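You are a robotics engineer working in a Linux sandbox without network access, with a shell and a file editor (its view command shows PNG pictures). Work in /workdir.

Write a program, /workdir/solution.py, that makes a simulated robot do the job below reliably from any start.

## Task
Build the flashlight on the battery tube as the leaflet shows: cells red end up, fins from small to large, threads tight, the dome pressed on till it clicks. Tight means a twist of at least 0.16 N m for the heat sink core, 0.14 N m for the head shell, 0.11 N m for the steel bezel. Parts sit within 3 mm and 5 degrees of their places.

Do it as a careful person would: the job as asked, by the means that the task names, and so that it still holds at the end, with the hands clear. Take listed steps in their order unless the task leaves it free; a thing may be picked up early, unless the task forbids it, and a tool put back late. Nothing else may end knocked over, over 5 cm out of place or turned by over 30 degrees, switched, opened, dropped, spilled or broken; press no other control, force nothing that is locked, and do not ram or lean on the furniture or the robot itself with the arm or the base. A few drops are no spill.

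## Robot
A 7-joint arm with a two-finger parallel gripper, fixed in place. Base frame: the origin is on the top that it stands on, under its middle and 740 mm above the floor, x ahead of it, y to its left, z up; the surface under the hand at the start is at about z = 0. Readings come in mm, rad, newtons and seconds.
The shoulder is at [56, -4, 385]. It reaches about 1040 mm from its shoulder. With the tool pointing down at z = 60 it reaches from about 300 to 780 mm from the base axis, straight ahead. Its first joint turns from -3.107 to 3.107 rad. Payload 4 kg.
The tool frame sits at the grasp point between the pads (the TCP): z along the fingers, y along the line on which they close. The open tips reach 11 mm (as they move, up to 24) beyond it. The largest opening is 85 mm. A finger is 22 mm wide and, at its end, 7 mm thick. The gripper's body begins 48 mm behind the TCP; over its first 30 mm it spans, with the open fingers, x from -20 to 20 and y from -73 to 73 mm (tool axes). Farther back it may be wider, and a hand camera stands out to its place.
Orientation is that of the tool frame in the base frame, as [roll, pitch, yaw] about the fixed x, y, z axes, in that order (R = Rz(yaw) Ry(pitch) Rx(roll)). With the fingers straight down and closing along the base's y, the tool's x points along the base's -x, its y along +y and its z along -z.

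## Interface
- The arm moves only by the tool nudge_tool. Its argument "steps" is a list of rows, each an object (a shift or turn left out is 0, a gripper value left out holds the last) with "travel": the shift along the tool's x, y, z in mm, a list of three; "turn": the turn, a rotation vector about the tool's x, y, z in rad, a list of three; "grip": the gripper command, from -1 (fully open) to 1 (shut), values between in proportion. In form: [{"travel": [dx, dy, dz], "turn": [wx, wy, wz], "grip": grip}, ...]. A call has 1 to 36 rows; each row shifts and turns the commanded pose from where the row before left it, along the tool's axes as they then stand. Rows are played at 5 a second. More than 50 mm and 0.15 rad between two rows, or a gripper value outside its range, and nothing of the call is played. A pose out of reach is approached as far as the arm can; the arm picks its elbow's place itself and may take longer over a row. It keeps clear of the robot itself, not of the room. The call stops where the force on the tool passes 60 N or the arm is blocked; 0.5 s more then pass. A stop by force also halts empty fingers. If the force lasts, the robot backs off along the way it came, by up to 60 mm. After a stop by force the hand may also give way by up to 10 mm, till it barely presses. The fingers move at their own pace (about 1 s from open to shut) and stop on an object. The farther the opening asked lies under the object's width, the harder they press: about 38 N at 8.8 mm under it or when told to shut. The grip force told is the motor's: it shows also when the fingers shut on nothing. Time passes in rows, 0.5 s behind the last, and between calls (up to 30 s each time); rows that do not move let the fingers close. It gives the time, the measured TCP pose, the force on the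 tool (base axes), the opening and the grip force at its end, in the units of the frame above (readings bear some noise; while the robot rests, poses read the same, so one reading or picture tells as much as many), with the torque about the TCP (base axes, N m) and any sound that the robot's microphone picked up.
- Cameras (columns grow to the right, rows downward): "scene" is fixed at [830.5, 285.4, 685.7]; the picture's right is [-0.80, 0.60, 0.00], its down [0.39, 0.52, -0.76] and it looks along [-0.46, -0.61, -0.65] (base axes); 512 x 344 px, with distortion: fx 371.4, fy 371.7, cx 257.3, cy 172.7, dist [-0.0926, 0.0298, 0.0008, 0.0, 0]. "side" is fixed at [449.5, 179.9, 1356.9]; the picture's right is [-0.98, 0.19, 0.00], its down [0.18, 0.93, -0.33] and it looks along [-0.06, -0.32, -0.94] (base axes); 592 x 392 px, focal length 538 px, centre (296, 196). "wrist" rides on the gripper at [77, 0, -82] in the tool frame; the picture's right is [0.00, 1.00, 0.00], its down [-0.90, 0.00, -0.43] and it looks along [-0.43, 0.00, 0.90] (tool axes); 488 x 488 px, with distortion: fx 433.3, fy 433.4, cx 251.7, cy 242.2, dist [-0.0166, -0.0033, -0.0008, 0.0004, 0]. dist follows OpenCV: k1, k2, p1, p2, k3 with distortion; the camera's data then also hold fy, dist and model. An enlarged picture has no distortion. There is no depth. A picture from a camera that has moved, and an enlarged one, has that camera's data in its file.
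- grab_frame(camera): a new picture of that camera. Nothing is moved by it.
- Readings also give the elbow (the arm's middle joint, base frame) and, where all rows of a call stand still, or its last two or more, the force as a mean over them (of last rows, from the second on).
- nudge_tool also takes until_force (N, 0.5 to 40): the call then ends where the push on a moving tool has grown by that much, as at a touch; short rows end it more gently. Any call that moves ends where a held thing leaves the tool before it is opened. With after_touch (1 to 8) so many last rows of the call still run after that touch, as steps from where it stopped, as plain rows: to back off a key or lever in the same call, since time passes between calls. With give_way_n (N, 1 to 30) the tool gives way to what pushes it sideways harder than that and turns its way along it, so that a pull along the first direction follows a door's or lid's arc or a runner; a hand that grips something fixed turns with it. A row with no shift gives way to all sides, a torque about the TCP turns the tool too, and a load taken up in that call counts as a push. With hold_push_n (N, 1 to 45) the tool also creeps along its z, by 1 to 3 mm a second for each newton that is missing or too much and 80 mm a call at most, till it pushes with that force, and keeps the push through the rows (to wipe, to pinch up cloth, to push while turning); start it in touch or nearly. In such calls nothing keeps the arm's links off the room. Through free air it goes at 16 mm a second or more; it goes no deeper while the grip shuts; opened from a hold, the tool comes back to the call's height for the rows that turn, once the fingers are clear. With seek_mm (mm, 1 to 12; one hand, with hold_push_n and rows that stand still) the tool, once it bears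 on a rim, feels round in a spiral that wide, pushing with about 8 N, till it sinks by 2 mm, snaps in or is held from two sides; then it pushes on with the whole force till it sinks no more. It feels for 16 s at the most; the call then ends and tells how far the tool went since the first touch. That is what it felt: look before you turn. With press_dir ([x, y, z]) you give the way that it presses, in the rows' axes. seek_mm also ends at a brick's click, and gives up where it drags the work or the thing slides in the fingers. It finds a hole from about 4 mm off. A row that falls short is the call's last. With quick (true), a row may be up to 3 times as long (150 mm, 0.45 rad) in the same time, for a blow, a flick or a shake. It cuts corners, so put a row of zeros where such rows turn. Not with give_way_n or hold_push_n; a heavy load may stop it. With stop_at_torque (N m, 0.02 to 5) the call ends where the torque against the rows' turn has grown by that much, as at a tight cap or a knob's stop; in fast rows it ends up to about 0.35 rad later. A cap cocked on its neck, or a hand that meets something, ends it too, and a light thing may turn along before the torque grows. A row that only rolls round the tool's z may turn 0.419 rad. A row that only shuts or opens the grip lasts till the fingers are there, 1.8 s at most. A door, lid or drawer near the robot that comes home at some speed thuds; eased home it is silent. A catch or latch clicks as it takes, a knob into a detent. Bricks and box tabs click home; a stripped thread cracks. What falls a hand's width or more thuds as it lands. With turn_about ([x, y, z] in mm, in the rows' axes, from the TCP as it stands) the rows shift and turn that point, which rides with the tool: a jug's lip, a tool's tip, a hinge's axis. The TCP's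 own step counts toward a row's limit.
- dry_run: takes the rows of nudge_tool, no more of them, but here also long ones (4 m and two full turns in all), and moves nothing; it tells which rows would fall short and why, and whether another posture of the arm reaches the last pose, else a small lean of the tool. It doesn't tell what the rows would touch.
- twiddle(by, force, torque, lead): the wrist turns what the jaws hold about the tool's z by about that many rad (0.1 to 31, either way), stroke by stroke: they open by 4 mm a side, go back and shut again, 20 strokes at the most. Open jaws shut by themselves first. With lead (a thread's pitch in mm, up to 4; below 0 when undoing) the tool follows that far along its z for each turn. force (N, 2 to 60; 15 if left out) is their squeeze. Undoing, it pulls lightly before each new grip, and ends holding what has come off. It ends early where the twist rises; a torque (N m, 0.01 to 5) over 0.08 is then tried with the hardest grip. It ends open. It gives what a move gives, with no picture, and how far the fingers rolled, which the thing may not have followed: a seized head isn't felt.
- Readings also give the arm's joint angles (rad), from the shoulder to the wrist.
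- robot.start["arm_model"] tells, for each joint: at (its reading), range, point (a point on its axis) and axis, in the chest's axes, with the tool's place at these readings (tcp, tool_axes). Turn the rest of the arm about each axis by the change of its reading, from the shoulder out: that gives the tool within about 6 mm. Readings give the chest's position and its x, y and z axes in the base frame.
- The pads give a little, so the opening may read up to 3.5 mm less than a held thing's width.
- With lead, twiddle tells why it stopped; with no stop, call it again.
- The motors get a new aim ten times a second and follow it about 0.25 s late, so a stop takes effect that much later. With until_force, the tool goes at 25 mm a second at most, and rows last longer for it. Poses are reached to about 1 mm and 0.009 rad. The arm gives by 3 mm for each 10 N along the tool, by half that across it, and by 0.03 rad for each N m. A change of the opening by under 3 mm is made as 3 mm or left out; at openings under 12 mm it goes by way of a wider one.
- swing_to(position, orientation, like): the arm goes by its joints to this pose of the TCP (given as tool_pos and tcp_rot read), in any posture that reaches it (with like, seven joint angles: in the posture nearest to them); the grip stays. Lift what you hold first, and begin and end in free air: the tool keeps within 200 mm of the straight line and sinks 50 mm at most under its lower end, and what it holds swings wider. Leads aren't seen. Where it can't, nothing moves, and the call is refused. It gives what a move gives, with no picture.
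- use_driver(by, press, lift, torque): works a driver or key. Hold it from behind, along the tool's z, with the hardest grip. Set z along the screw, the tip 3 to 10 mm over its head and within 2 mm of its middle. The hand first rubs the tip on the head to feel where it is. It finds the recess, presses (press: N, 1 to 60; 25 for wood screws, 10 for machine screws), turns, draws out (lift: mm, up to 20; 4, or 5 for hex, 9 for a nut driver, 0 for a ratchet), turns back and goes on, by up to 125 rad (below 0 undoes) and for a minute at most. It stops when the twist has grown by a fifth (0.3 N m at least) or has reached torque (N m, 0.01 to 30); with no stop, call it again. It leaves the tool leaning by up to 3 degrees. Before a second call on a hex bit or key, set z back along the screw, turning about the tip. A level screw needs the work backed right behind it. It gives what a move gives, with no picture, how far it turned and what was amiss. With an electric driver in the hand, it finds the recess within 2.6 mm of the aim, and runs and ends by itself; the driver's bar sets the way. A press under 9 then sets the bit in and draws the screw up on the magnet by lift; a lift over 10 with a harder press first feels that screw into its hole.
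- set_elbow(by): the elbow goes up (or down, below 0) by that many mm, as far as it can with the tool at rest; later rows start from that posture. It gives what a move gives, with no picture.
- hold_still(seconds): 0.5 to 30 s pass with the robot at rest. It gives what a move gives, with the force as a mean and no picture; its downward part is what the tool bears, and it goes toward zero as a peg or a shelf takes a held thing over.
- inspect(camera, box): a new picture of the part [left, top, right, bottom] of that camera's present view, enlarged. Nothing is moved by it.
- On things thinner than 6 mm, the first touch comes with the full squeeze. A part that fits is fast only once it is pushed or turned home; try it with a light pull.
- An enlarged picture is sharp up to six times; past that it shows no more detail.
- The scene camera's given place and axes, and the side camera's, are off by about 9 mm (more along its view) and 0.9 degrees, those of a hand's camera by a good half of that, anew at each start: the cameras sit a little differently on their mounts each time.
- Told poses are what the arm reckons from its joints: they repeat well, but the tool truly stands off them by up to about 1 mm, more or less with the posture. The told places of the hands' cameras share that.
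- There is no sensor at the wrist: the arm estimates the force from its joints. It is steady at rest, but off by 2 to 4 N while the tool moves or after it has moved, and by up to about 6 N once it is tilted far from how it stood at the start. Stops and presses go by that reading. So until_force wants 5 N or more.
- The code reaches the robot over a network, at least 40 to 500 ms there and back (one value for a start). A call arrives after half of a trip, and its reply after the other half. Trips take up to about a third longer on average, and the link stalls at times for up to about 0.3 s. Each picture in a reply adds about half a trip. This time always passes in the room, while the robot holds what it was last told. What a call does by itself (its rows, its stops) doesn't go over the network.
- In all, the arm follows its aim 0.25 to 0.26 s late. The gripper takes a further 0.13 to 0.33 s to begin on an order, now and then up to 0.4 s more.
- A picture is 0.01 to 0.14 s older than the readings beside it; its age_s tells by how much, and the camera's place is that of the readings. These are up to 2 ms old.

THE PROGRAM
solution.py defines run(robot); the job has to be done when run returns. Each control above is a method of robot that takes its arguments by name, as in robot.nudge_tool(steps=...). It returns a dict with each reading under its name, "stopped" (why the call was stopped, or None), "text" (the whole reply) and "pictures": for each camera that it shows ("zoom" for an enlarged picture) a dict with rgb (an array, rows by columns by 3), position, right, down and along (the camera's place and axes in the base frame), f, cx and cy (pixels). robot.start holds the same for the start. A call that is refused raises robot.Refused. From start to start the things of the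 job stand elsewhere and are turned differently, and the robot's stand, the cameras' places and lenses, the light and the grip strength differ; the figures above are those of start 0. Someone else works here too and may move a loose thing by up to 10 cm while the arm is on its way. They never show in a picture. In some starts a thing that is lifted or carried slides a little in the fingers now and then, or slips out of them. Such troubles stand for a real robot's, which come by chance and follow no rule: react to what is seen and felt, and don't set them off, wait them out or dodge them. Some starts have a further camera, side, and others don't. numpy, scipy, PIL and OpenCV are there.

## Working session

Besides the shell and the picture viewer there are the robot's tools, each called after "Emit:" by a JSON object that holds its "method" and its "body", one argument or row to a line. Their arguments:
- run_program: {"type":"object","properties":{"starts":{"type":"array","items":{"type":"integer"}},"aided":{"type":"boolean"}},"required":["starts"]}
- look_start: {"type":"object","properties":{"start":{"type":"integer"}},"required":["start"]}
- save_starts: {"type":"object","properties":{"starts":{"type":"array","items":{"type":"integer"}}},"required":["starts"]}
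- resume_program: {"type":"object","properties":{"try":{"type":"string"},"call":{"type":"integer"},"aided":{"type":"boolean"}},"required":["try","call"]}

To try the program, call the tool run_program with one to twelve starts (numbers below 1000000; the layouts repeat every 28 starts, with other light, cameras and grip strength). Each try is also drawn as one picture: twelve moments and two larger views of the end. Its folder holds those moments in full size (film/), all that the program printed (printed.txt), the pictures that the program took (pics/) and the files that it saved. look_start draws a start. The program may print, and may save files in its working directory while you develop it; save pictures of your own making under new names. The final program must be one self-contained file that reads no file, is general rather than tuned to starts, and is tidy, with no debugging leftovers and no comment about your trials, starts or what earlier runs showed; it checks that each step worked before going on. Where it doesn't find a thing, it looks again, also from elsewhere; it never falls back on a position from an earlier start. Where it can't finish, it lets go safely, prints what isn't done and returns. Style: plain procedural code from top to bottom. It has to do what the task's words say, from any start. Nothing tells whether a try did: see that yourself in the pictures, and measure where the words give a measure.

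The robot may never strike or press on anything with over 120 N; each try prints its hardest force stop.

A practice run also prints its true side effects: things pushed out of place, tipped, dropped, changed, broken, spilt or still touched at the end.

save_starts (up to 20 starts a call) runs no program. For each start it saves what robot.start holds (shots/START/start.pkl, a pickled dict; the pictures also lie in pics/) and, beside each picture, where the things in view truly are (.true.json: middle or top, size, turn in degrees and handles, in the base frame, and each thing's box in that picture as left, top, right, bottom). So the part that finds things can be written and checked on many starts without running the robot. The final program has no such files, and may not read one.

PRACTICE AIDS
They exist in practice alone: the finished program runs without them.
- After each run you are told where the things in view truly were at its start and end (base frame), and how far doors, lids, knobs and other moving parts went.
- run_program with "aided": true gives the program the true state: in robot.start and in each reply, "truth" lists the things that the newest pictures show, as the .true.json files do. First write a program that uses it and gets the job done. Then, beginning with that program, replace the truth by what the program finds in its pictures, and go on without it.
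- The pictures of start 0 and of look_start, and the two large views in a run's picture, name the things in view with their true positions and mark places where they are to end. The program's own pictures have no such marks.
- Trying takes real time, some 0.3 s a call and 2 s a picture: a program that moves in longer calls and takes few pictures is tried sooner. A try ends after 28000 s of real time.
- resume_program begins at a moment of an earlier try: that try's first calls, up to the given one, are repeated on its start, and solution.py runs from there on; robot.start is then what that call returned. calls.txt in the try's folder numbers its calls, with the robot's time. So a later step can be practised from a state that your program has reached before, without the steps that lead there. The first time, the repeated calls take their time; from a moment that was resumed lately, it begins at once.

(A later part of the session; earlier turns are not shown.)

```bash
cd /workdir; cat src/50_bench.py src/52_find.py
```

```text
# ---------------------------------------------------------------- the bench and the tube

def find_mats(views):
    """Middle and heading of the work place: along the two blue mats, with its +y toward the robot."""
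    raster = sheet(np.zeros(2), 0, (1100, 1100), 5)
    blue = np.zeros(raster.size[::-1], np.uint8)
    for view in views:
        r, g, b = np.moveaxis(view.rgb.astype(float) + 1, -1, 0)
        blue |= flatten(view, ((b > 1.3 * r) & (g > 1.2 * r) & (b > 60) & (b < 1.5 * g)).astype(np.uint8), raster, MAT_TOP)
    blue = cv2.morphologyEx(blue, cv2.MORPH_CLOSE, np.ones((5, 5)))
    boxes = [cv2.minAreaRect(rim) for rim in cv2.findContours(blue, cv2.RETR_EXTERNAL, cv2.CHAIN_APPROX_SIMPLE)[0]]
    boxes = [box for box in boxes if 100 < min(box[1]) * raster.grain < 330]
    middles = [off_sheet(raster, box[0]) for box in sorted(boxes, key=lambda box: -min(box[1]))]
    for a, b in ((a, b) for i, a in enumerate(middles) for b in middles[:i]):
        if 300 < np.linalg.norm(a - b) < 560:
            along = b - a if a[0] * b[1] > a[1] * b[0] else a - b
            return np.append((a + b) / 2, 0), np.arctan2(along[1], along[0])
    return None


def find_work_place(job):
    """Find the mats with the fixed cameras, or else with a sweep of the wrist camera."""
    views = [as_view(job.robot.start["pictures"]["scene"])]
    place = find_mats(views)
    if place is None:
        heading = np.arctan2(job.pos[1], job.pos[0])
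        spots = [about_z(heading + swing_by) @ [reach, 0, 0] for swing_by in (-0.8, -0.4, 0, 0.4, 0.8) for reach in (400, 650)]
        place = find_mats([look(job) for spot in spots if fly_over(job, spot, 560)])
    if place is None:
        raise RuntimeError("the work place was not found")
    lay_out(job, *place)


def lay_out(job, middle, heading):
    """Set the bench's frame, with the walls, the robot's base and a cautious guess at how high things stand."""
    job.middle, job.heading = middle, heading
    job.ground = sheet(middle, heading, (720, 420), 2)
    along, forward = np.meshgrid(np.linspace(-720, 720, job.ground.size[0]), np.linspace(-420, 420, job.ground.size[1]))
    job.walls = np.float32(999 * ((forward < BACK_WALL) | (along < SIDE_WALL)))
    job.stack = np.zeros_like(job.walls)
    for points in (PEDESTAL, SHOULDER + ring(60, 60, 16), POST + ring(50, 999, 16)):
        raise_to(job, job.walls, points)
    job.skyline = np.maximum(np.clip((-80 - forward) * LEAFLET_SLOPE, 100, 300), job.walls)


def bench_point(job, along, forward, z=0.0):
    return job.middle + about_z(job.heading) @ [along, forward, z]


def find_screws(view, centre, yaws, reach):
    """The base plate near centre: its middle, its yaw and the pixels of the screws that show."""
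    raster = sheet(centre, 0, (reach + 70, reach + 70), 0.4)
    grey = flatten(view, view.rgb.astype(np.float32).mean(-1), raster, SCREWS[0, 2])
    radii = np.hypot(*np.mgrid[-14:15, -14:15]) * raster.grain
    head = np.interp(radii, [0, 1.6, 2.2, 3.7, 4.2, 4.8], [0.1, 0.1, 1, 1, 0.55, 0.7]).astype(np.float32)
    match = np.pad(cv2.matchTemplate(grey, head, cv2.TM_CCOEFF_NORMED), 14)
    loose = np.maximum(cv2.dilate(match, np.ones((9, 9))), 0.3)
    span, best = int(reach / raster.grain), (0, None, None)
    for yaw in yaws:
        cells = on_sheet(raster, centre + SCREWS @ about_z(yaw).T).round().astype(int)
        total = sum(loose[y - span:y + span + 1, x - span:x + span + 1] for x, y in cells)
        _, score, _, place = cv2.minMaxLoc(cv2.GaussianBlur(total, (0, 0), 1.5))
        best = max(best, (score, yaw, cells + place - span), key=lambda entry: entry[0])
    _, yaw, cells = best
    pixels = {}
    for index, (x, y) in enumerate(cells):
        _, score, _, place = cv2.minMaxLoc(match[y - 6:y + 7, x - 6:x + 7])
        x, y = x - 6 + place[0], y - 6 + place[1]
        if score > 0.6:
            fine = [(c - a) / (2 * (2 * b - a - c) + 1e-6) for a, b, c in (match[y, x - 1:x + 2], match[y - 1:y + 2, x])]
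            pixels[index] = project(view, np.append(off_sheet(raster, np.add((x, y), np.clip(fine, -1, 1))), SCREWS[0, 2]))
    return np.append(off_sheet(raster, cells.mean(0)), 0), yaw, pixels


def find_plate(job):
    for along, forward in ((0, 58), (0, 20), (-70, 70), (70, 70), (0, 130), (0, -40)):
        spot = bench_point(job, along, forward)
        if fly_over(job, spot, 430):
            view = look(job, spot, 290)
            centre, yaw, pixels = find_screws(view, spot, job.heading + np.arange(-1.57, 1.57, 0.03), 80)
            if len(pixels) == 4 or len(pixels) == 3 and forward != 58:
                return centre, yaw, view, pixels
    raise RuntimeError("the battery tube was not found")


def calibrate(job):
    """Find the tube and the error of the camera's mount together, from the plate's screws.

    The hand rolls at two heights over the tube and looks once from either side. The arm stands a little
    off its readings in each posture, so each has an offset of its own, counted from the lowest one.
    """
    centre, yaw, view, pixels = find_plate(job)
    sightings, offsets = [(4, view, pixels)], np.zeros(12)
    outward = about_z(np.arctan2(centre[1], centre[0] - SHOULDER[0]) + np.pi)
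    stations = ([(1, (0, 0, 280), spin) for spin in (2.2, 0.75, -0.75, -2.2)]
                + [(0, (0, 0, 128), spin) for spin in (-2.2, -0.75, 0.75, 2.2)]
                + [(2, (0, 120, 260), 1.2), (3, (0, -120, 260), 0.6)])

    def misses(x):
        screws = SCREWS @ about_z(x[8]).T + [x[6], x[7], 0]
        errors = [x[:6] / [30, 30, 30, 0.1, 0.1, 0.1], x[9:] * 0.6]
        for posture, view, pixels in sightings:
            view.eye, view.axes = remount(view.told, x)
            view.eye = view.eye + np.r_[0, 0, 0, x[9:]].reshape(-1, 3)[posture] - shared
            errors += [project(view, screws[index]) - pixel for index, pixel in pixels.items()]
        return np.concatenate(errors)

    for twist in (0, 0.4, -0.4):
        for posture, place, spin in stations:
            if travel(job, centre + outward @ place, outward @ about_z(spin + twist) @ DOWNWARD):
                view = look(job, centre + 10 * UP, 165)
                pixels = find_screws(view, centre, yaw + np.arange(-0.045, 0.05, 0.015), 16)[2]
                if len(pixels) >= 2:
                    sightings.append((posture, view, pixels))
        shared = eye_offset(job)
        fit = least_squares(misses, np.r_[job.mount_error, centre[:2], yaw, offsets], x_scale="jac", loss="soft_l1")
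        fit = least_squares(misses, fit.x, x_scale="jac", loss="cauchy", f_scale=0.6)
        job.mount_error, centre, yaw, offsets = fit.x[:6], np.append(fit.x[6:8], 0), fit.x[8], fit.x[9:]
        trace("calibrate", fit.x, len(sightings), len(fit.fun), np.median(np.abs(fit.fun[18:])), np.abs(fit.fun[18:]).max())
        if len(sightings) >= 8 and np.median(np.abs(fit.fun[18:])) < 0.8:
            job.tube, job.plate_yaw = centre, yaw
            return
    raise RuntimeError("the camera could not be calibrated on the base plate")


def find_pockets(job):
    """The middles of the three cell pockets, from the gold pads at the bottom of the tube."""
    floor = job.tube + POCKET_FLOOR * UP
    for distance in (300, 360, 420):
        if fly_over(job, floor, distance):
            view = look(job, floor, 70)
            pads = np.concatenate([ring(r, 0, 120) for r in (9, 11.5, 14)])
            column, row = np.clip(project(view, floor + pads).round().astype(int), 0, len(view.rgb) - 1).T
            gold = np.clip(view.rgb[row, column] @ np.array([1, 0, -1]) - 20, 0, 30) / 30
            wave = np.mean(gold * np.exp(3j * np.arctan2(pads[:, 1], pads[:, 0])))
            trace("pockets", abs(wave), np.angle(wave) / 3, job.plate_yaw)
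            if abs(wave) > 0.1:
                return [floor + about_z((np.angle(wave) + 2 * np.pi * k) / 3) @ [POCKET_RADIUS, 0, 0] for k in range(3)]
    raise RuntimeError("the cell pockets were not seen")


def colour_cast(views):
    """How the camera tints the wood of the bench."""
    red, green, blue = np.log(np.concatenate([view.rgb[:300:4, ::4].reshape(-1, 3) for view in views]) + 6.0).T
    chroma = np.stack([red - green, blue - green], 1)[green > 4.6]
    return np.median(chroma[chroma[:, 0] - chroma[:, 1] > 0.17], 0) - np.mean(PAINTS["wood"], 0)[:2]


def survey_spots(job):
    """The middles of overlapping pictures of the whole work place."""
    steps = range(-360, 361, 180)
    return [bench_point(job, along, 170) for along in steps] + [bench_point(job, -along, -70) for along in steps]


def survey(job, spots, distance):
    return [look(job) for spot in spots if fly_over(job, spot, distance)]


# ---------------------------------------------------------------- finding the parts

def overhead(view, size=520):
    """The picture as if the camera had looked straight down, at 0.8 pixels to the mm on the bench."""
    if "overhead" not in view.maps:
        axes, focal = np.diag([1.0, -1.0, -1.0]), 0.8 * view.eye[2]
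        middle = 0.8 * (ray_to_level(view, np.array(view.rgb.shape[:2]) * [0.5, 0.45], 0) - view.eye) @ axes
        lens = np.array([[focal, 0, size / 2 - middle[0]], [0, focal, size / 2 - middle[1]], [0, 0, 1]])
        warp = view.lens @ view.axes.T @ axes @ np.linalg.inv(lens)
        flags = cv2.INTER_LINEAR | cv2.WARP_INVERSE_MAP
        view.maps["overhead"] = SimpleNamespace(
            rgb=cv2.warpPerspective(view.rgb, warp, (size, size), flags=flags, borderMode=cv2.BORDER_REFLECT),
            valid=cv2.warpPerspective(1 - finger_mask(view), warp, (size, size), flags=flags),
            eye=view.eye, axes=axes, lens=lens, balance=view.balance, maps={})
    return view.maps["overhead"]


def lowest_point(shape, pose):
    return pose[0][2] + (np.maximum(shape.corners[:, 1], 0) * pose[1][2] - shape.corners[:, 0] * np.hypot(*pose[1][:2])).min()


def middle_of(shape, pose):
    return pose[0] + pose[1] * shape.height / 2


def resting(shape, axis, level):
    """The pose of a part that has this axis, its middle over the origin and its lowest point at this level."""
    origin = -axis * shape.height / 2
    return origin + UP * (level - lowest_point(shape, (origin, axis))), axis


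def settled(item, pose, views, finest):
    """A nearly upright pose made to stand exactly on the bench, a mat or the part's stand, if the pictures agree."""
    best = fit_pose(item.shape, pose, views, [1, 1, 0, 0, 0, 0], finest=finest)
    bar = 0.85 * best.edges
    for level in {0, MAT_TOP, STANDS.get(item.name, 0)}:
        if pose[1][2] > 0.98 and -5 < pose[0][2] - level < 3.5:
            fit = fit_pose(item.shape, (middle_of(item.shape, pose) * [1, 1, 0] + level * UP, UP), views, [2, 2, 0, 0, 0, 0], finest=finest)
            if fit.edges > bar:
                best, bar = fit, fit.edges
    return best.pose


def likely_places(shape, poses, view, count):
    """The best matches in one picture for a part that rests as in one of these poses: (merit, pose)."""
    flat, half = overhead(view), 46
    step, band = (1, 5) if abs(poses[0][1][2]) > 0.7 else (2, 30)
    field = edge_map(flat, 1.1 * step)
    layers = {paint: cv2.GaussianBlur(paint_map(flat, paint), (0, 0), step) for paint in set(shape.paints)}
    layers = {name: (image * flat.valid)[::step, ::step] for name, image in dict(layers, x=field[..., 0], y=field[..., 1]).items()}
    probe = SimpleNamespace(rgb=np.zeros((2 * half + 1,) * 2), eye=view.eye * UP, axes=flat.axes, lens=flat.lens.copy(), tool=None)
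    probe.lens[:2, 2] = half

    def matched(layer, places, weights):
        kernel = np.zeros((2 * half // step + 1,) * 2, np.float32)
        np.add.at(kernel, tuple((project(probe, places) / step).round().astype(int).T[::-1]), weights)
        return cv2.filter2D(layers[layer], -1, kernel, borderType=cv2.BORDER_CONSTANT)

    for pose in poses:
        points, tangents = contour(probe, shape, pose, ())
        faces = pose[0] + shape.faces @ frame_of(pose[1]).T
        level = np.percentile(points[:, 2], 60, method="nearest")
        near = np.abs(points[:, 2] - level) < band
        seen = in_sight(probe, faces, [(shape, pose)]) & (np.abs(faces[:, 2] - level) < 2 * band)
        normal = 2 * np.arctan2(tangents[near, 0], tangents[near, 1])
        edges = (matched("x", points[near], np.cos(normal)) + matched("y", points[near], np.sin(normal))) / near.sum()
        patches = {paint: faces[seen & (shape.paints == paint)] for paint in sorted(set(shape.paints[seen]))}
        paints = [matched(paint, patch, 1 / len(patch)) for paint, patch in patches.items()]
        merit = (0.2 + edges) * (0.25 + np.mean(paints or [edges], 0))
        rows, columns = np.nonzero((merit == cv2.dilate(merit, np.ones((15 // step,) * 2))) & (merit > 0.11))
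        for i in np.argsort(-merit[rows, columns])[:count]:
            spot = ray_to_level(flat, (columns[i] * step, rows[i] * step), level)
            yield merit[rows[i], columns[i]], (pose[0] + spot * [1, 1, 0], pose[1])


def views_of(views, point, count=4):
    """The pictures that show a point best."""
    showing = [view for view in views if in_sight(view, point + ring(10, 0, 4), ()).all()]
    return sorted(showing, key=lambda view: np.linalg.norm(view.eye - point))[:count]


def bare_around(view, shape, pose):
    """How much of a narrow band round the part shows the bare bench or a mat."""
    outline = cv2.convexHull(project(view, hull_points(shape, pose)).astype(np.float32))[:, 0]
    spokes = outline - outline.mean(0)
    band = outline + spokes / np.linalg.norm(spokes, axis=1, keepdims=True) * 4 * pixels_per_mm(view, pose[0])
    window = tuple(np.clip(band, 0, len(view.rgb) - 1).round().astype(int).T[::-1])
    return np.maximum(paint_map(view, "wood", window), paint_map(view, "mat", window)).mean()


def resting_axes(shape, lowest=-1.0):
    """The axes in which a part can rest, in one group for each face of its hull."""
    hull = cv2.convexHull(np.float32(np.vstack([shape.corners, shape.corners * [-1, 1]])), clockwise=False)[:, 0]
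    slopes = [0.0]
    for side in sorted(np.roll(hull, -1, 0) - hull, key=lambda side: -np.linalg.norm(side)):
        slope = abs(np.arctan2(side[1], side[0]))
        if np.linalg.norm(side) > 3.5 and np.cos(slope) >= lowest and min(abs(slope - other) for other in slopes) > 0.4:
            slopes.append(slope)
    return [[about_z(heading) @ about_y(slope) @ UP for heading in np.arange(16) * np.pi / 8] if np.sin(slope) > 0.3
            else [UP * np.sign(np.cos(slope))] for slope in slopes]


def fallen_axes(name):
    return resting_axes(SHAPES[name], -0.2 if name in REVERSIBLE else -1)


def candidates(job, name, shape, poses, views, count, allowed):
    """Fitted guesses for a kind of part that rests as in one of these poses, with their merits."""
    guesses = [guess for view in views for guess in likely_places(shape, poses, view, 2 * count)]
    tried, found = [], []
    for _, pose in sorted(guesses, key=lambda guess: -guess[0]):
        middle = middle_of(shape, pose)
        if any(np.linalg.norm(middle - other) < 12 and axis @ pose[1] > 0.7 for other, axis in tried) or not allowed(shape, pose):
            continue
        showing = views_of(views, middle)
        if not showing:
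            continue
        tried.append((middle, pose[1]))
        rise, lean = (5, 0.15) if len(showing) > 1 else (1.5, 0.03)
        fit = fit_pose(shape, pose, showing, [3, 3, rise, lean, lean, 0.15], finest=0.9)
        in_holder = name == "cell" and pose[1][2] > 0.7
        bare = 0.45 if in_holder else np.mean([bare_around(view, shape, fit.pose) for view in showing])
        astray = min(abs(lowest_point(shape, fit.pose) - level) for level in (2, STANDS.get(name, 2)))
        merit = fit.edges * min(0.15 + fit.paint, 0.8) * min(0.35 + bare, 0.9) * np.interp(astray, [7, 25], [1, 0.4])
        found.append(new_item(name, shape, fit.pose, showing, merit))
        if len(tried) >= count:
            break
    return found


def new_item(name, shape, pose, views=(), merit=1.0):
    return SimpleNamespace(name=name, shape=shape, pose=pose, views=list(views), merit=merit)


def take_stock(job, views):
    """Find the parts in the pictures and list them; the most telling kinds come first."""
    def allowed(shape, pose):
        return height_over(job, job.bulk, middle_of(shape, pose)) >= 0 and not crowded(shape, pose, job.loose + job.built)

    wanted = list(ORDER)
    for group in SEARCH_ORDER:
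        found = []
        for name in group:
            shape = SHAPES["lens on stand" if name == "lens" else name]
            for axes in resting_axes(shape, -0.5)[:2 if name in ("cell", "core") else 1]:
                poses = [resting(shape, axis, STANDS.get(name, 3)) for axis in axes]
                found += candidates(job, name, shape, poses, views, ORDER.count(name) + 4 + len(axes) // 4, allowed)
        for item in sorted(found, key=lambda item: -item.merit):
            if item.name in wanted and item.merit > 0.11 and not crowded(item.shape, item.pose, job.loose):
                wanted.remove(item.name)
                item.pose, item.shape = settled(item, item.pose, item.views, 0.9), SHAPES[item.name]
                job.loose.append(item)
                raise_to(job, job.clutter, hull_points(item.shape, item.pose), 8, erase=True)
    forget_maps(views)


def crowded(shape, pose, others):
    """Whether a part in this pose would run into one of the others."""
    spine = pose[0] + np.outer([0.2, 0.5, 0.8], pose[1] * shape.height)
    for other in others:
        line = other.pose[0] + np.outer([0.2, 0.5, 0.8], other.pose[1] * other.shape.height)
        if np.linalg.norm((spine[:, None] - line)[..., :2], axis=-1).min() < 0.55 * (shape.radius + other.shape.radius):
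            return True
    return False


def strays(job, name, views):
    """Guesses, best first, for a part that may lie anyhow; the known things and the emptied stands are left out."""
    def allowed(shape, pose):
        middle = middle_of(shape, pose)
        taken = [middle_of(item.shape, item.pose) for item in job.loose]
        if shape is SHAPES["lens"]:
            taken += [points.mean(0) for points in job.stands]
        return (height_over(job, job.floor, middle) > -25 and not stack_near(job, middle, 28)
                and all(np.linalg.norm((middle - other)[:2]) > 12 for other in taken))

    kinds = [(SHAPES[name], axes, 5) for axes in fallen_axes(name)]
    if name in STANDS:
        kinds.append((SHAPES["lens on stand" if name == "lens" else name], [UP], STANDS[name]))
    found = [item for shape, axes, level in kinds
             for item in candidates(job, name, shape, [resting(shape, axis, level) for axis in axes], views, 6 + len(axes) // 4, allowed)]
    forget_maps(views)
    return sorted(found, key=lambda item: -item.merit)


def recognised(job, name, fit):
    """Whether a fit shows the part, and has not caught on one that is already built in."""
    shape, (least_paint, least_sum) = SHAPES[name], LEAST_MATCH[name]
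    middle = middle_of(shape, fit.pose)
    buried = stack_near(job, middle, 25) and middle[2] < job.seat[2] + min(shape.height / 2, shape.radius) - 6
    twin = any(item.name == name and np.linalg.norm(middle - middle_of(shape, item.pose)) < 6 for item in job.built)
    return fit.edges > 0.48 and fit.paint > least_paint and fit.edges + fit.paint / 2 > least_sum and not buried and not twin


def stack_near(job, place, reach):
    """The built parts as solids, if they stand within reach of a place."""
    return [(item.shape, item.pose) for item in job.built] if np.linalg.norm((place - job.tube)[:2]) < reach else []


def solids_round(job, item):
    """The known things that may hide some of a loose part."""
    near = [other for other in job.loose if other is not item and np.linalg.norm(other.pose[0] - item.pose[0]) < 90]
    return stack_near(job, item.pose[0], 90) + [(other.shape, other.pose) for other in near]


def examine(job, item):
    """Find out from two sides how a part lies; False if it is not there."""
    shape, middle = SHAPES[item.name], middle_of(item.shape, item.pose)
    floor = -height_over(job, job.floor, middle * [1, 1, 0]) if item.shape is shape else STANDS[item.name]
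    item.shape, solids = shape, solids_round(job, item)
    views = [look(job, middle, 2 * np.hypot(shape.radius, shape.height / 2) + 45)
             for along in (-55, 55) if fly_over(job, middle + about_z(job.heading) @ [along, 0, 0], 250)]

    def merit(fit):
        height = lowest_point(shape, fit.pose) - floor
        return fit.edges + fit.paint / 2 - np.interp(height, [-20, -8, 0, 8], [0.6, 0.1, 0, 0.1])

    guesses = [(middle - axis * shape.height / 2, axis) for axis in (item.pose[1], -item.pose[1])]
    level = max(lowest_point(shape, item.pose), floor)
    for axis in (axis for axes in fallen_axes(item.name) for axis in axes):
        guesses += [(resting(shape, axis, z)[0] + middle * [1, 1, 0], axis) for z in {floor, level if level > floor + 8 else floor}]
    fits = [fit_pose(shape, guess, views, [5, 5, 5, 0.25, 0.25, 0.25], finest=1.0) for guess in guesses]
    fit = max((fit_pose(shape, fit.pose, views, [2, 2, 2, 0.1, 0.1, 0.1], solids=solids, finest=0.3)
               for fit in sorted(fits, key=merit)[-6:]), key=lambda fit: merit(fit) + recognised(job, item.name, fit))
    origin, axis = fit.pose
    if item.name in REVERSIBLE and axis[2] < 0:
        origin, axis = origin + axis * shape.height, -axis
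    trace("examine", item.name, round(item.merit, 2), middle.round(), "->", middle_of(shape, fit.pose).round(), axis, round(fit.edges, 2), round(fit.paint, 2))
    item.pose, item.views = settled(item, (origin, axis), views, 0.3) if axis[2] > 0.98 else (origin, axis), views
    forget_maps(views)
    return recognised(job, item.name, fit)


def search(job, name, near):
    """Find a part that is not where it was: round that place, then all over the bench, then at its rims and under the robot's base."""
    trace("search", name, near)
    rims = [bench_point(job, *spot) for spot in ((-520, -180), (-520, 60), (0, 330), (270, 330), (560, 170), (560, -70))]
    rounds = [(survey_spots(job), 470, 0.08), ([np.array([x, y, 0]) for x, y in ((110, 60), (110, -40), (100, -120), (0, -130))], 280, 0.1),
              (rims, 450, 0.1), ([spot + about_z(job.heading) @ [90, 60, 0] for spot in survey_spots(job)], 400, 0.05)]
    if near is not None:
        rounds.insert(0, ([near * [1, 1, 0] + about_z(job.heading) @ [along, 0, 0] for along in (-50, 50)], 430, 0.17))
    refuted = []
    for spots, distance, bar in rounds:
        items = [item for item in strays(job, name, survey(job, spots, distance)) if item.merit > bar]
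        if len(refuted) == 0 and near is not None and stack_near(job, near, 100):
            top = max(item.pose[0][2] + item.shape.height for item in job.built)
            items.insert(len([item for item in items if item.merit > 0.25]), new_item(name, SHAPES[name], (job.tube + top * UP, UP)))
        allowance = len(refuted) + 4
        for item in items:
            middle = middle_of(item.shape, item.pose)
            if len(refuted) < allowance and all(np.linalg.norm(middle - other) > 15 for other in refuted):
                if examine(job, item):
                    job.loose.append(item)
                    update_skyline(job)
                    return
                refuted.append(middle)
    raise RuntimeError(f"the {name} was not found")
```

```bash
cd /workdir; cat src/60_grasp.py
```

```text
# ---------------------------------------------------------------- taking hold of a part

def on_stand(item):
    return item.pose[0][2] == STANDS.get(item.name)


def grip_for(item):
    """The gasket's wall cannot be pinched while the peg of its stand fills it, nor the board's coil from below."""
    highest = item.pose[0][2] + item.shape.radius * np.hypot(*item.pose[1][:2])
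    if item.name == "gasket" and item.pose[0][2] > 9.5 and highest < 15.5:
        return "gasket on stand"
    return "board rim" if item.name == "board" and item.pose[1][2] < 0 else item.name


def grasp_pose(item, grasp):
    """The tool pose that has the part's axis between the pads, pitched against the fingers.

    Steep pitches take the part from its side, and on a stand the tips can reach below it. The soft gasket is taken by its wall.
    """
    width, height, _ = GRIPS[grasp.grip]
    origin, axis = item.pose
    hinge = unit(np.cross(UP, axis)) if abs(axis[2]) < 0.9999 else about_z(np.arctan2(origin[1], origin[0])) @ [0, 1, 0]
    rot = np.column_stack([np.cross(hinge, axis), hinge, axis]) @ about_z(grasp.yaw) @ DOWNWARD @ about_y(grasp.pitch) @ about_z(grasp.roll)
    if grasp.side is None:
        anchor = np.array([np.clip(-30 * np.sin(grasp.pitch), -7, 7), wall_offset(grasp.grip), tip_reach(width)])
        if abs(grasp.pitch) > 2:
            height = 0.55 * item.shape.height
        elif on_stand(item) and item.name != "gasket" and (item.name in SLIDERS or abs(grasp.pitch) > SLANTS[item.name]):
            anchor[0], height = anchor[0] / 2, -1.5
        else:
            height += (11 - abs(anchor[0])) * abs(np.sin(grasp.pitch))
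    else:
        share, sink = grasp.side
        anchor = np.array([0, 0, tip_reach(width) - (sink - 11 * abs(np.cos(grasp.pitch))) / abs(np.sin(grasp.pitch))])
        height = share * item.shape.height
    return origin + height * axis - rot @ anchor, rot


def wall_offset(grip):
    return SHAPES[grip].radius - GRIPS[grip][0] / 2 if grip == "gasket" else 0


def way_out(rot):
    """The steepest direction in which the open fingers come away from a part."""
    return unit(UP - rot[:, 1] * rot[2, 1])


def hindrance(job, maps, points):
    """A cost for how deep and how closely these points come to the things on the bench."""
    return sum(weight * np.clip(0.5 - height_over(job, heights, points).min(), 0, 12) for weight, heights in maps)


def hindrance_maps(job, without=None):
    known = known_heights(job, without)
    return [(3.0, known), (0.5, widened(job, known, 4)), (0.1, widened(job, known, 10)),
            (0.3, job.clutter), (0.05, widened(job, job.clutter, 10)), (0.05, widened(job, 3 * job.clutter, 4))]


def strain(joints):
    """A cost for a wrist that is wound up or bent to the side."""
    return 0.1 * abs(joints[6]) + 3 * max(abs(joints[4]) - 1.1, 0)


def grasp_styles(item):
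    """The ways to take a part, as (cost, grip, pitch, roll, side); side is the share of its length and the tips' depth past its axis.

    The last ways serve only to turn a part over or to get it out of a tight place.
    """
    grip, tall = grip_for(item), item.shape.height > 20
    styles = [(abs(pitch) * (12 if item.name == "gasket" else 3) + 2 * (abs(pitch) > SLANTS[item.name]), grip, pitch, 0, None)
              for pitch in np.radians([0, 7, -7, 14, -14, 22, -22, 32, -32, 45, -45])]
    shares = (0.6, 0.45, 0.8) + (0.25,) * (item.name == "cell") if tall else (0.4, 0.1, -0.2)
    deep = min(GRIPS[grip][0] / 2 - 2.5, 14.5)
    for pitch in np.radians([58, 68, 78, 88, 115, -65, -90, -112, -118, -125, -135] if item.pose[1][2] < 0.9 or tall else []):
        cost = 3 * pitch + 2 if 0 < pitch < 1.6 else 13 + 12 * max(-pitch - 1.95, 0)
        styles += [(cost + 3 * abs(share - shares[0]) + 3 * (sink < deep and pitch > -1.9), grip, pitch, 0, (share, sink))
                   for share in shares for sink in (deep, 11 * abs(np.cos(pitch)) + 2) if 11 * abs(np.cos(pitch)) < sink <= deep]
    if item.pose[1][2] < -0.5:
        styles += [(21, grip, pitch, 0, None) for pitch in np.radians([180, 165, -165, 150, -150])]
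    if grip + " ends" in GRIPS:
        styles += [(13, grip + " ends", np.pi / 2, roll, (0.5, 4)) for roll in (np.pi / 2, -np.pi / 2)]
    return styles


def hits_stack(job, points):
    return height_over(job, job.stack, points)[points[:, 2] > 10].min() < -2


def misses_at(job, item):
    return sum(np.linalg.norm(pos - middle_of(item.shape, item.pose)) < 45 for pos, _ in job.misses)


def plan_grasp(job, item):
    """The best grasp of a part, straight from above wherever that can be done; None if there is none."""
    maps, grasps = hindrance_maps(job, item), []
    for cost, grip, pitch, roll, side in grasp_styles(item):
        for play in (18, 8):
            width = GRIPS[grip][0]
            opening = min(width + play, WIDE_OPEN)
            hand = np.vstack([finger_points(opening), finger_points(width), hand_points(opening)])
            for yaw in np.arange(24) * np.pi / 12:
                grasp = SimpleNamespace(grip=grip, yaw=yaw, pitch=pitch, roll=roll, side=side, opening=opening)
                pos, rot = grasp_pose(item, grasp)
                if rot[2, 2] > -0.36 or abs(rot[2, 1]) > 0.6:
                    continue
                joints, points = [joints_for(pos + rise * way_out(rot), rot, 0.08) for rise in (0, HOVER)], pos + hand @ rot.T
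                if joints[0] is None or joints[1] is None or hits_stack(job, points):
                    continue
                tried = sum(np.linalg.norm(pos - other) < 8 and abs(rot[:, 1] @ closing) > 0.95 for other, closing in job.misses)
                grasp.trouble = hindrance(job, maps, points) + 2.5 * tried ** 2
                grasp.cost = cost + grasp.trouble + 3 * abs(rot[2, 1]) + 2 * (1 + rot[2, 2]) + strain(joints[0]) + 0.6 * (play < 18)
                grasps.append(grasp)
    return min(grasps, key=lambda grasp: grasp.cost, default=None)


def drag_clear(job, item):
    """Slide a part over the bare bench into the open, with the shut fingertips on its top; False if the hand has no room."""
    maps, hull = hindrance_maps(job, item), hull_points(item.shape, item.pose)
    heights, hand = np.maximum(known_heights(job, item), job.clutter), np.vstack([finger_points(0), hand_points(0)])
    around = middle_of(item.shape, item.pose) * [1, 1, 0] + ring(item.shape.radius + 20, hull[:, 2].min(), 32)

    def blocked(points):
        return (height_over(job, heights, points) < -2.5).mean()

    step = min(ring(45, 0, 16), key=lambda step: blocked(around + step) + sum(3 * blocked(hull + share * step) for share in (0.2, 0.5, 1))
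               + 0.3 * sum(unit(step) @ unit(other) > 0.6 for other in job.drags))
    job.drags.append(step)
    options = []
    for point in hull[hull[:, 2] > hull[:, 2].max() - 1.5]:
        for rot in (about_z(yaw) @ DOWNWARD for yaw in np.arange(12) * np.pi / 6):
            pos = point + tip_reach(0) * UP
            joints = [joints_for(pos + offset, rot, 0.08) for offset in (step, 30 * UP)]
            points = np.vstack([pos + share * step + hand @ rot.T for share in (0, 0.5, 1)])
            if joints[0] is not None and joints[1] is not None and not hits_stack(job, points):
                options.append((hindrance(job, maps, points) + strain(joints[0]) + point @ step / 2000, pos, rot))
    if not options:
        return False
    _, pos, rot = min(options, key=lambda option: option[0])
    if not travel(job, pos + 30 * UP, rot, 0):
        return False
    if lower(job, [4] * 5 + [1.5] * 10, force=6) and job.pos[2] < pos[2] + 5:
        follow(job, between(job.aim, (job.aim[0] + step, rot), 6), hold_push_n=8)
        lose_aim(job)
        item.pose = (item.pose[0] + step, item.pose[1])
    trace("dragged", item.name, step, job.pos - pos)
    job.misses.clear()
    shift(job, HOVER * UP, 20)
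    return True


def look_at(job, shape, pose):
    return look(job, middle_of(shape, pose), 2 * np.hypot(shape.radius, shape.height / 2) + 30)


def measure(job, item):
    """Measure a loose part from close by; False if it is no longer there."""
    view = look_at(job, item.shape, item.pose)
    for spread in ([3, 3, 1, 0.04, 0.04, 0.04], [4, 4, 4, 0.2, 0.2, 0.2]):
        fit = fit_pose(item.shape, item.pose, [view], spread, solids=solids_round(job, item), finest=0.3)
        moved = np.linalg.norm(middle_of(item.shape, fit.pose) - middle_of(item.shape, item.pose))
        trace("measure", item.name, round(fit.edges, 2), round(fit.paint, 2), round(moved, 1))
        if recognised(job, item.name, fit) and moved < 10:
            if item.views and moved < 4:
                fit = fit_pose(item.shape, fit.pose, [view] + item.views, [1, 1, 1.5, 0.05, 0.05, 0.05], finest=0.3)
                forget_maps(item.views)
            item.pose = settled(item, fit.pose, [view], 0.2)
            return True
    return False


def held_pose(job):
    origin, axis = job.held.in_hand
    return job.pos + job.rot @ origin, job.rot @ axis


def lower(job, lengths, direction=-UP, force=7):
    """Feel forward by rows of these lengths; gives why the move was stopped, if it was."""
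    poses = [(job.aim[0] + direction * length, job.aim[1]) for length in np.cumsum(lengths)]
    return follow(job, poses, until_force=force)["stopped"]


def let_go(job):
    """Open the jaws a little and draw them off the part."""
    set_jaws(job, min(job.opening + 12, WIDE_OPEN))
    job.held = None
    shift(job, HOVER * way_out(job.rot), 20)


def close_on(job, item, grasp):
    """From over a measured part, go down round it and shut the jaws; False if that fails."""
    grasp.yaw = min(np.arange(72) * np.pi / 36,
                    key=lambda yaw: np.abs(grasp_pose(item, SimpleNamespace(**dict(vars(grasp), yaw=yaw)))[1] - job.aim[1]).sum())
    pos, rot = grasp_pose(item, grasp)
    out, (width, _, squeeze) = way_out(rot), GRIPS[grasp.grip]
    follow(job, between(job.aim, (pos + (HOVER - 15) * out, rot)))
    touched = lower(job, [5] * 6 + [3] * 4, -out, 8)
    miss = pos - job.pos
    if not touched and not lower(job, [np.linalg.norm(miss) / 3] * 3, unit(miss), 8):
        set_jaws(job, width - squeeze)
        trace("closed", job.opening, width, job.pos - pos)
        if -min(4.5 if grasp.grip == "gasket" else 3, squeeze - 0.5) < job.opening - width < 2.5:
            return True
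        set_jaws(job, grasp.opening)
    trace("missed", touched, job.pos - pos)
    shift(job, HOVER * out, 20)
    return False


def pick_up(job, item):
    """Try once to take a loose part and lift it; False if it is no longer where it was thought to be."""
    grasp = plan_grasp(job, item)
    hemmed_in = grasp is None or grasp.trouble > 13 and not job.drags or misses_at(job, item) > 2
    slides = lowest_point(item.shape, item.pose) < 3.5 and not (item.name == "cell" and item.pose[1][2] > 0.9)
    if hemmed_in and slides and drag_clear(job, item) or grasp is None:
        return False
    pos, rot = grasp_pose(item, grasp)
    job.misses.append((pos, rot[:, 1]))
    if not travel(job, pos + HOVER * way_out(rot), rot, grasp.opening):
        return True
    planned, grip = item.pose, grip_for(item)
    if not measure(job, item):
        return False
    trace("grasp", item.name, item.pose, np.round([grasp.cost, grasp.yaw, grasp.pitch, grasp.opening], 2), grasp.side)
    changed = angle_between(planned[1], item.pose[1]) > 0.15 or np.linalg.norm(planned[0] - item.pose[0]) > 7
    if changed or grip_for(item) != grip or not close_on(job, item, grasp):
        return True
    job.misses, job.drags = [], []
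    note_stand(job, item)
    if grasp.grip == "gasket on stand":
        unseat(job, item)
        return True
    origin, axis = job.rot.T @ (item.pose[0] - job.pos), job.rot.T @ item.pose[1]
    item.in_hand = (origin, axis) if grasp.roll else (np.array([origin[0], wall_offset(grasp.grip), origin[2]]), unit(axis * [1, 0, 1]))
    if stack_near(job, item.pose[0], 30) and lower(job, [1] * 5 + [3] * 5, UP, 6):
        trace("stuck on the stack")
        let_go(job)
        return True
    item.views, item.gripped, job.held = [], job.opening, item
    strike_off(job, item)
    update_skyline(job)
    lift(job)
    return True


def lift(job):
    """Lift the held part gently, and draw it out from under the robot's base plate where that overhangs it."""
    hull = hull_points(job.held.shape, held_pose(job))
    ahead, behind = (PEDESTAL.max(0) + 8 - hull.min(0))[:2], (PEDESTAL.min(0) - 8 - hull.max(0))[:2]
    steps = [rise * UP for rise in (2, 5, 10, 16, 24, 36, 50)]
    if ahead.min() > 0 > behind.max():
        aside = min([*np.eye(2, 3) * ahead[:, None], *np.eye(2, 3) * behind[:, None]], key=np.linalg.norm)
        steps = [step for step in steps if step[2] < max(PEDESTAL_GAP - hull[:, 2].max(), 3)]
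        steps += [steps[-1] + aside * share for share in (0.3, 0.6, 1)] + [aside + rise * UP for rise in (45, 80, 110)]
    follow(job, [(job.aim[0] + step, job.aim[1]) for step in steps])


def strike_off(job, item):
    job.loose = [other for other in job.loose if other is not item]


def note_stand(job, item):
    """The stand that a part leaves behind is in the way from now on."""
    if on_stand(item):
        job.stands += [item.pose[0] + ring(item.shape.radius - 2, 0, 16), item.pose[0] + ring(item.shape.corners[:, 0].min() or 5, 5.3, 16)]


def unseat(job, item):
    """Shift the gasket onto the peg of its stand, where its wall can be pinched.

    Held across, it gives way and slides out at once, so it is flicked up and pushed along by one finger.
    """
    maps, (start, rot) = hindrance_maps(job, item), job.aim
    points = np.vstack([finger_points(job.opening + 12), hand_points(job.opening)]) @ rot.T + start + 13 * UP
    way = min((rot[:, 1] * side for side in (1, -1)), key=lambda way: hindrance(job, maps, points + 22 * way))
    stopped = follow(job, [(start + rise * UP + push * way, rot) for rise, push in ((15, 0), (14, 8), (13, 22))])["stopped"]
    trace("whisked", job.pos - start, job.opening, stopped)
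    item.pose = (item.pose[0] + 3 * UP + (job.pos - start) * [1, 1, 0], unit(UP + 0.2 * way))
    item.views = []
    let_go(job)


def still_holding(job):
    return job.opening > job.held.gripped - 2.5


def check_hold(job):
    """Measure how the part sits in the fingers; False if it is not seen there."""
    item = job.held
    view = look_at(job, item.shape, held_pose(job))
    pos, rot = view.tool
    expected, best = (pos + rot @ item.in_hand[0], rot @ item.in_hand[1]), (0, None)
    for spread in ([1, 0.3, 0.6, 0.01, 0.03, 0], [3, 0.5, 3, 0.03, 0.2, 0], [6, 1, 6, 0.06, 0.5, 0]):
        fit = fit_pose(item.shape, expected, [view], spread, rot)
        merit = fit.edges - 0.02 * np.linalg.norm(middle_of(item.shape, fit.pose) - middle_of(item.shape, expected))
        trace("in hand", item.name, rot.T @ (fit.pose[0] - pos) - item.in_hand[0], rot.T @ fit.pose[1], round(fit.edges, 2), round(fit.paint, 2))
        if merit > best[0] + 0.04:
            best = (merit, fit.pose)
        if best[0] > 0.53:
            break
    if best[0] > 0.4:
        item.in_hand = (rot.T @ (best[1][0] - pos), rot.T @ best[1][1])
    return best[0] > 0.4


def placing_lean(job):
    """The hand's rotation that brings the held part as near upright as the bench leaves room for; if it cannot stand, it stays level."""
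    axis = job.held.in_hand[1]
    hull, hand = hull_points(job.held.shape, job.held.in_hand), hand_points(job.opening)
    righting = Rotation.from_matrix(frame_of(-axis).T).as_rotvec()
    least = 1 - 0.17 / max(slant(job), 0.17) if job.held.name == "cell" else 0
    for share in np.linspace(1, least, 61) if abs(axis[1]) < 0.7 else []:
        rot = DOWNWARD @ turned(righting * share)
        if (hand @ rot[2]).min() > (hull @ rot[2]).min() + 3:
            return rot if rot[2] @ axis > -0.15 else DOWNWARD
    return DOWNWARD


def tipping_pull(job, rot):
    """The level move that tips a part onto its underside as the jaws open, if it can only be set down on its rim."""
    axis = rot @ job.held.in_hand[1]
    return -45 * unit(axis * [1, 1, 0]) if slant(job) > 1.9 and -0.15 < axis[2] < 0.9 else np.zeros(3)


def placing_pose(job, place, yaw):
    """The tool pose that sets the held part down on this place."""
    origin, axis = job.held.in_hand
    rot = about_z(yaw) @ placing_lean(job)
    return resting(job.held.shape, rot @ axis, 0)[0] + place - rot @ origin, rot


def slant(job):
    """The angle between the held part and the fingers."""
    return angle_between(job.held.in_hand[1], -UP)


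def plan_placing(job, places):
    """The best of these places for the held part, and the hand's yaw there; None if none is in reach."""
    maps = hindrance_maps(job)
    points = np.vstack([finger_points(job.opening + 12, 8), hand_points(job.opening + 12)])
    options = []
    for yaw in np.arange(24) * np.pi / 12:
        offset, rot = placing_pose(job, np.zeros(3), yaw)
        swept = np.vstack([points @ rot.T, points @ rot.T + tipping_pull(job, rot)])
        for extra, place in places:
            pos = place + offset
            joints = [joints_for(pos + rise * UP, rot, 0.1) for rise in (0, HOVER + 20)]
            if joints[0] is not None and joints[1] is not None:
                cost = extra + hindrance(job, maps, pos + swept) + 0.1 * np.abs(joints[0] - job.joints).sum() + strain(joints[0])
                options.append((cost, place, yaw))
    return min(options, key=lambda option: option[0])[1:] if options else None


def free_places(job, spots, radius):
    """Those spots that are level and empty and that the hand reaches from straight above, each with a cost."""
    heights, places = np.maximum(known_heights(job), job.clutter), []
    discs = [np.vstack([ring(r, 0, 32) for r in np.arange(reach, 0, -8)]) for reach in (radius, radius + 30)]
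    for spot in spots:
        near, wide = (-height_over(job, heights, spot + disc) for disc in discs)
        rot = about_z(np.arctan2(spot[1], spot[0]) + np.pi) @ DOWNWARD
        if np.ptp(near) == 0 and near[0] <= MAT_TOP and all(joints_for(spot + z * UP, rot, 0.1) is not None for z in (20, 100)):
            places.append((0.02 * np.ptp(wide) + abs(np.linalg.norm(spot) - 480) / 200, spot + near[0] * UP))
    return sorted(places, key=lambda entry: entry[0])[:40]


def stand_up(job):
    """Stand the held part on a free place, so that it can be taken afresh from straight above."""
    item = job.held
    spots = [bench_point(job, along, forward) for along in range(-300, 361, 30) for forward in range(-60, 241, 30)]
    places = free_places(job, spots, 45) or free_places(job, spots, 32)
    while True:
        plan = plan_placing(job, places)
        if plan is None:
            raise RuntimeError(f"there is no free place for the {item.name}")
        place, yaw = plan
        arrived = travel(job, *placing_pose(job, place + 25 * UP, yaw))
        if not still_holding(job):
            return
        if arrived:
            break
        places = [entry for entry in places if np.linalg.norm(entry[1] - place) > 70]
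    check_hold(job)
    follow(job, between(job.aim, placing_pose(job, place + 12 * UP, yaw), 10, 0.06), until_force=8)
    lower(job, [2] * 4 + [1] * 12, force=6)
    (origin, axis), pull = held_pose(job), tipping_pull(job, job.rot)
    trace("stood", item.name, held_pose(job), place)
    if pull.any():
        follow(job, between(job.aim, (job.aim[0] + pull, job.aim[1]), 15), min(job.opening + 12, WIDE_OPEN))
    axis = UP if axis[2] > 0.9 or pull.any() else axis
    item.pose = ((origin + pull) * [1, 1, 0] + resting(item.shape, axis, place[2])[0] * UP, axis)
    let_go(job)
    job.loose.append(item)
    update_skyline(job)


def fetch(job, name, near):
    """Get a part of this kind into the fingers, pointing along them; near is where one went missing."""
    for _ in range(40):
        items = [item for item in job.loose if item.name == name]
        if job.held and not still_holding(job):
            job.held, near = None, job.pos
            set_jaws(job, WIDE_OPEN)
        elif job.held and slant(job) < SLANTS[name]:
            return
        elif job.held:
            stand_up(job)
        elif not items or near is not None:
            search(job, name, near)
            near = None
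        else:
            item = max(items, key=lambda item: item.pose[0][2] - 20 * misses_at(job, item) + 40 * item.pose[1][2])
            if not pick_up(job, item):
                strike_off(job, item)
                near = middle_of(item.shape, item.pose)
    raise RuntimeError(f"the {name} could not be picked up")
```

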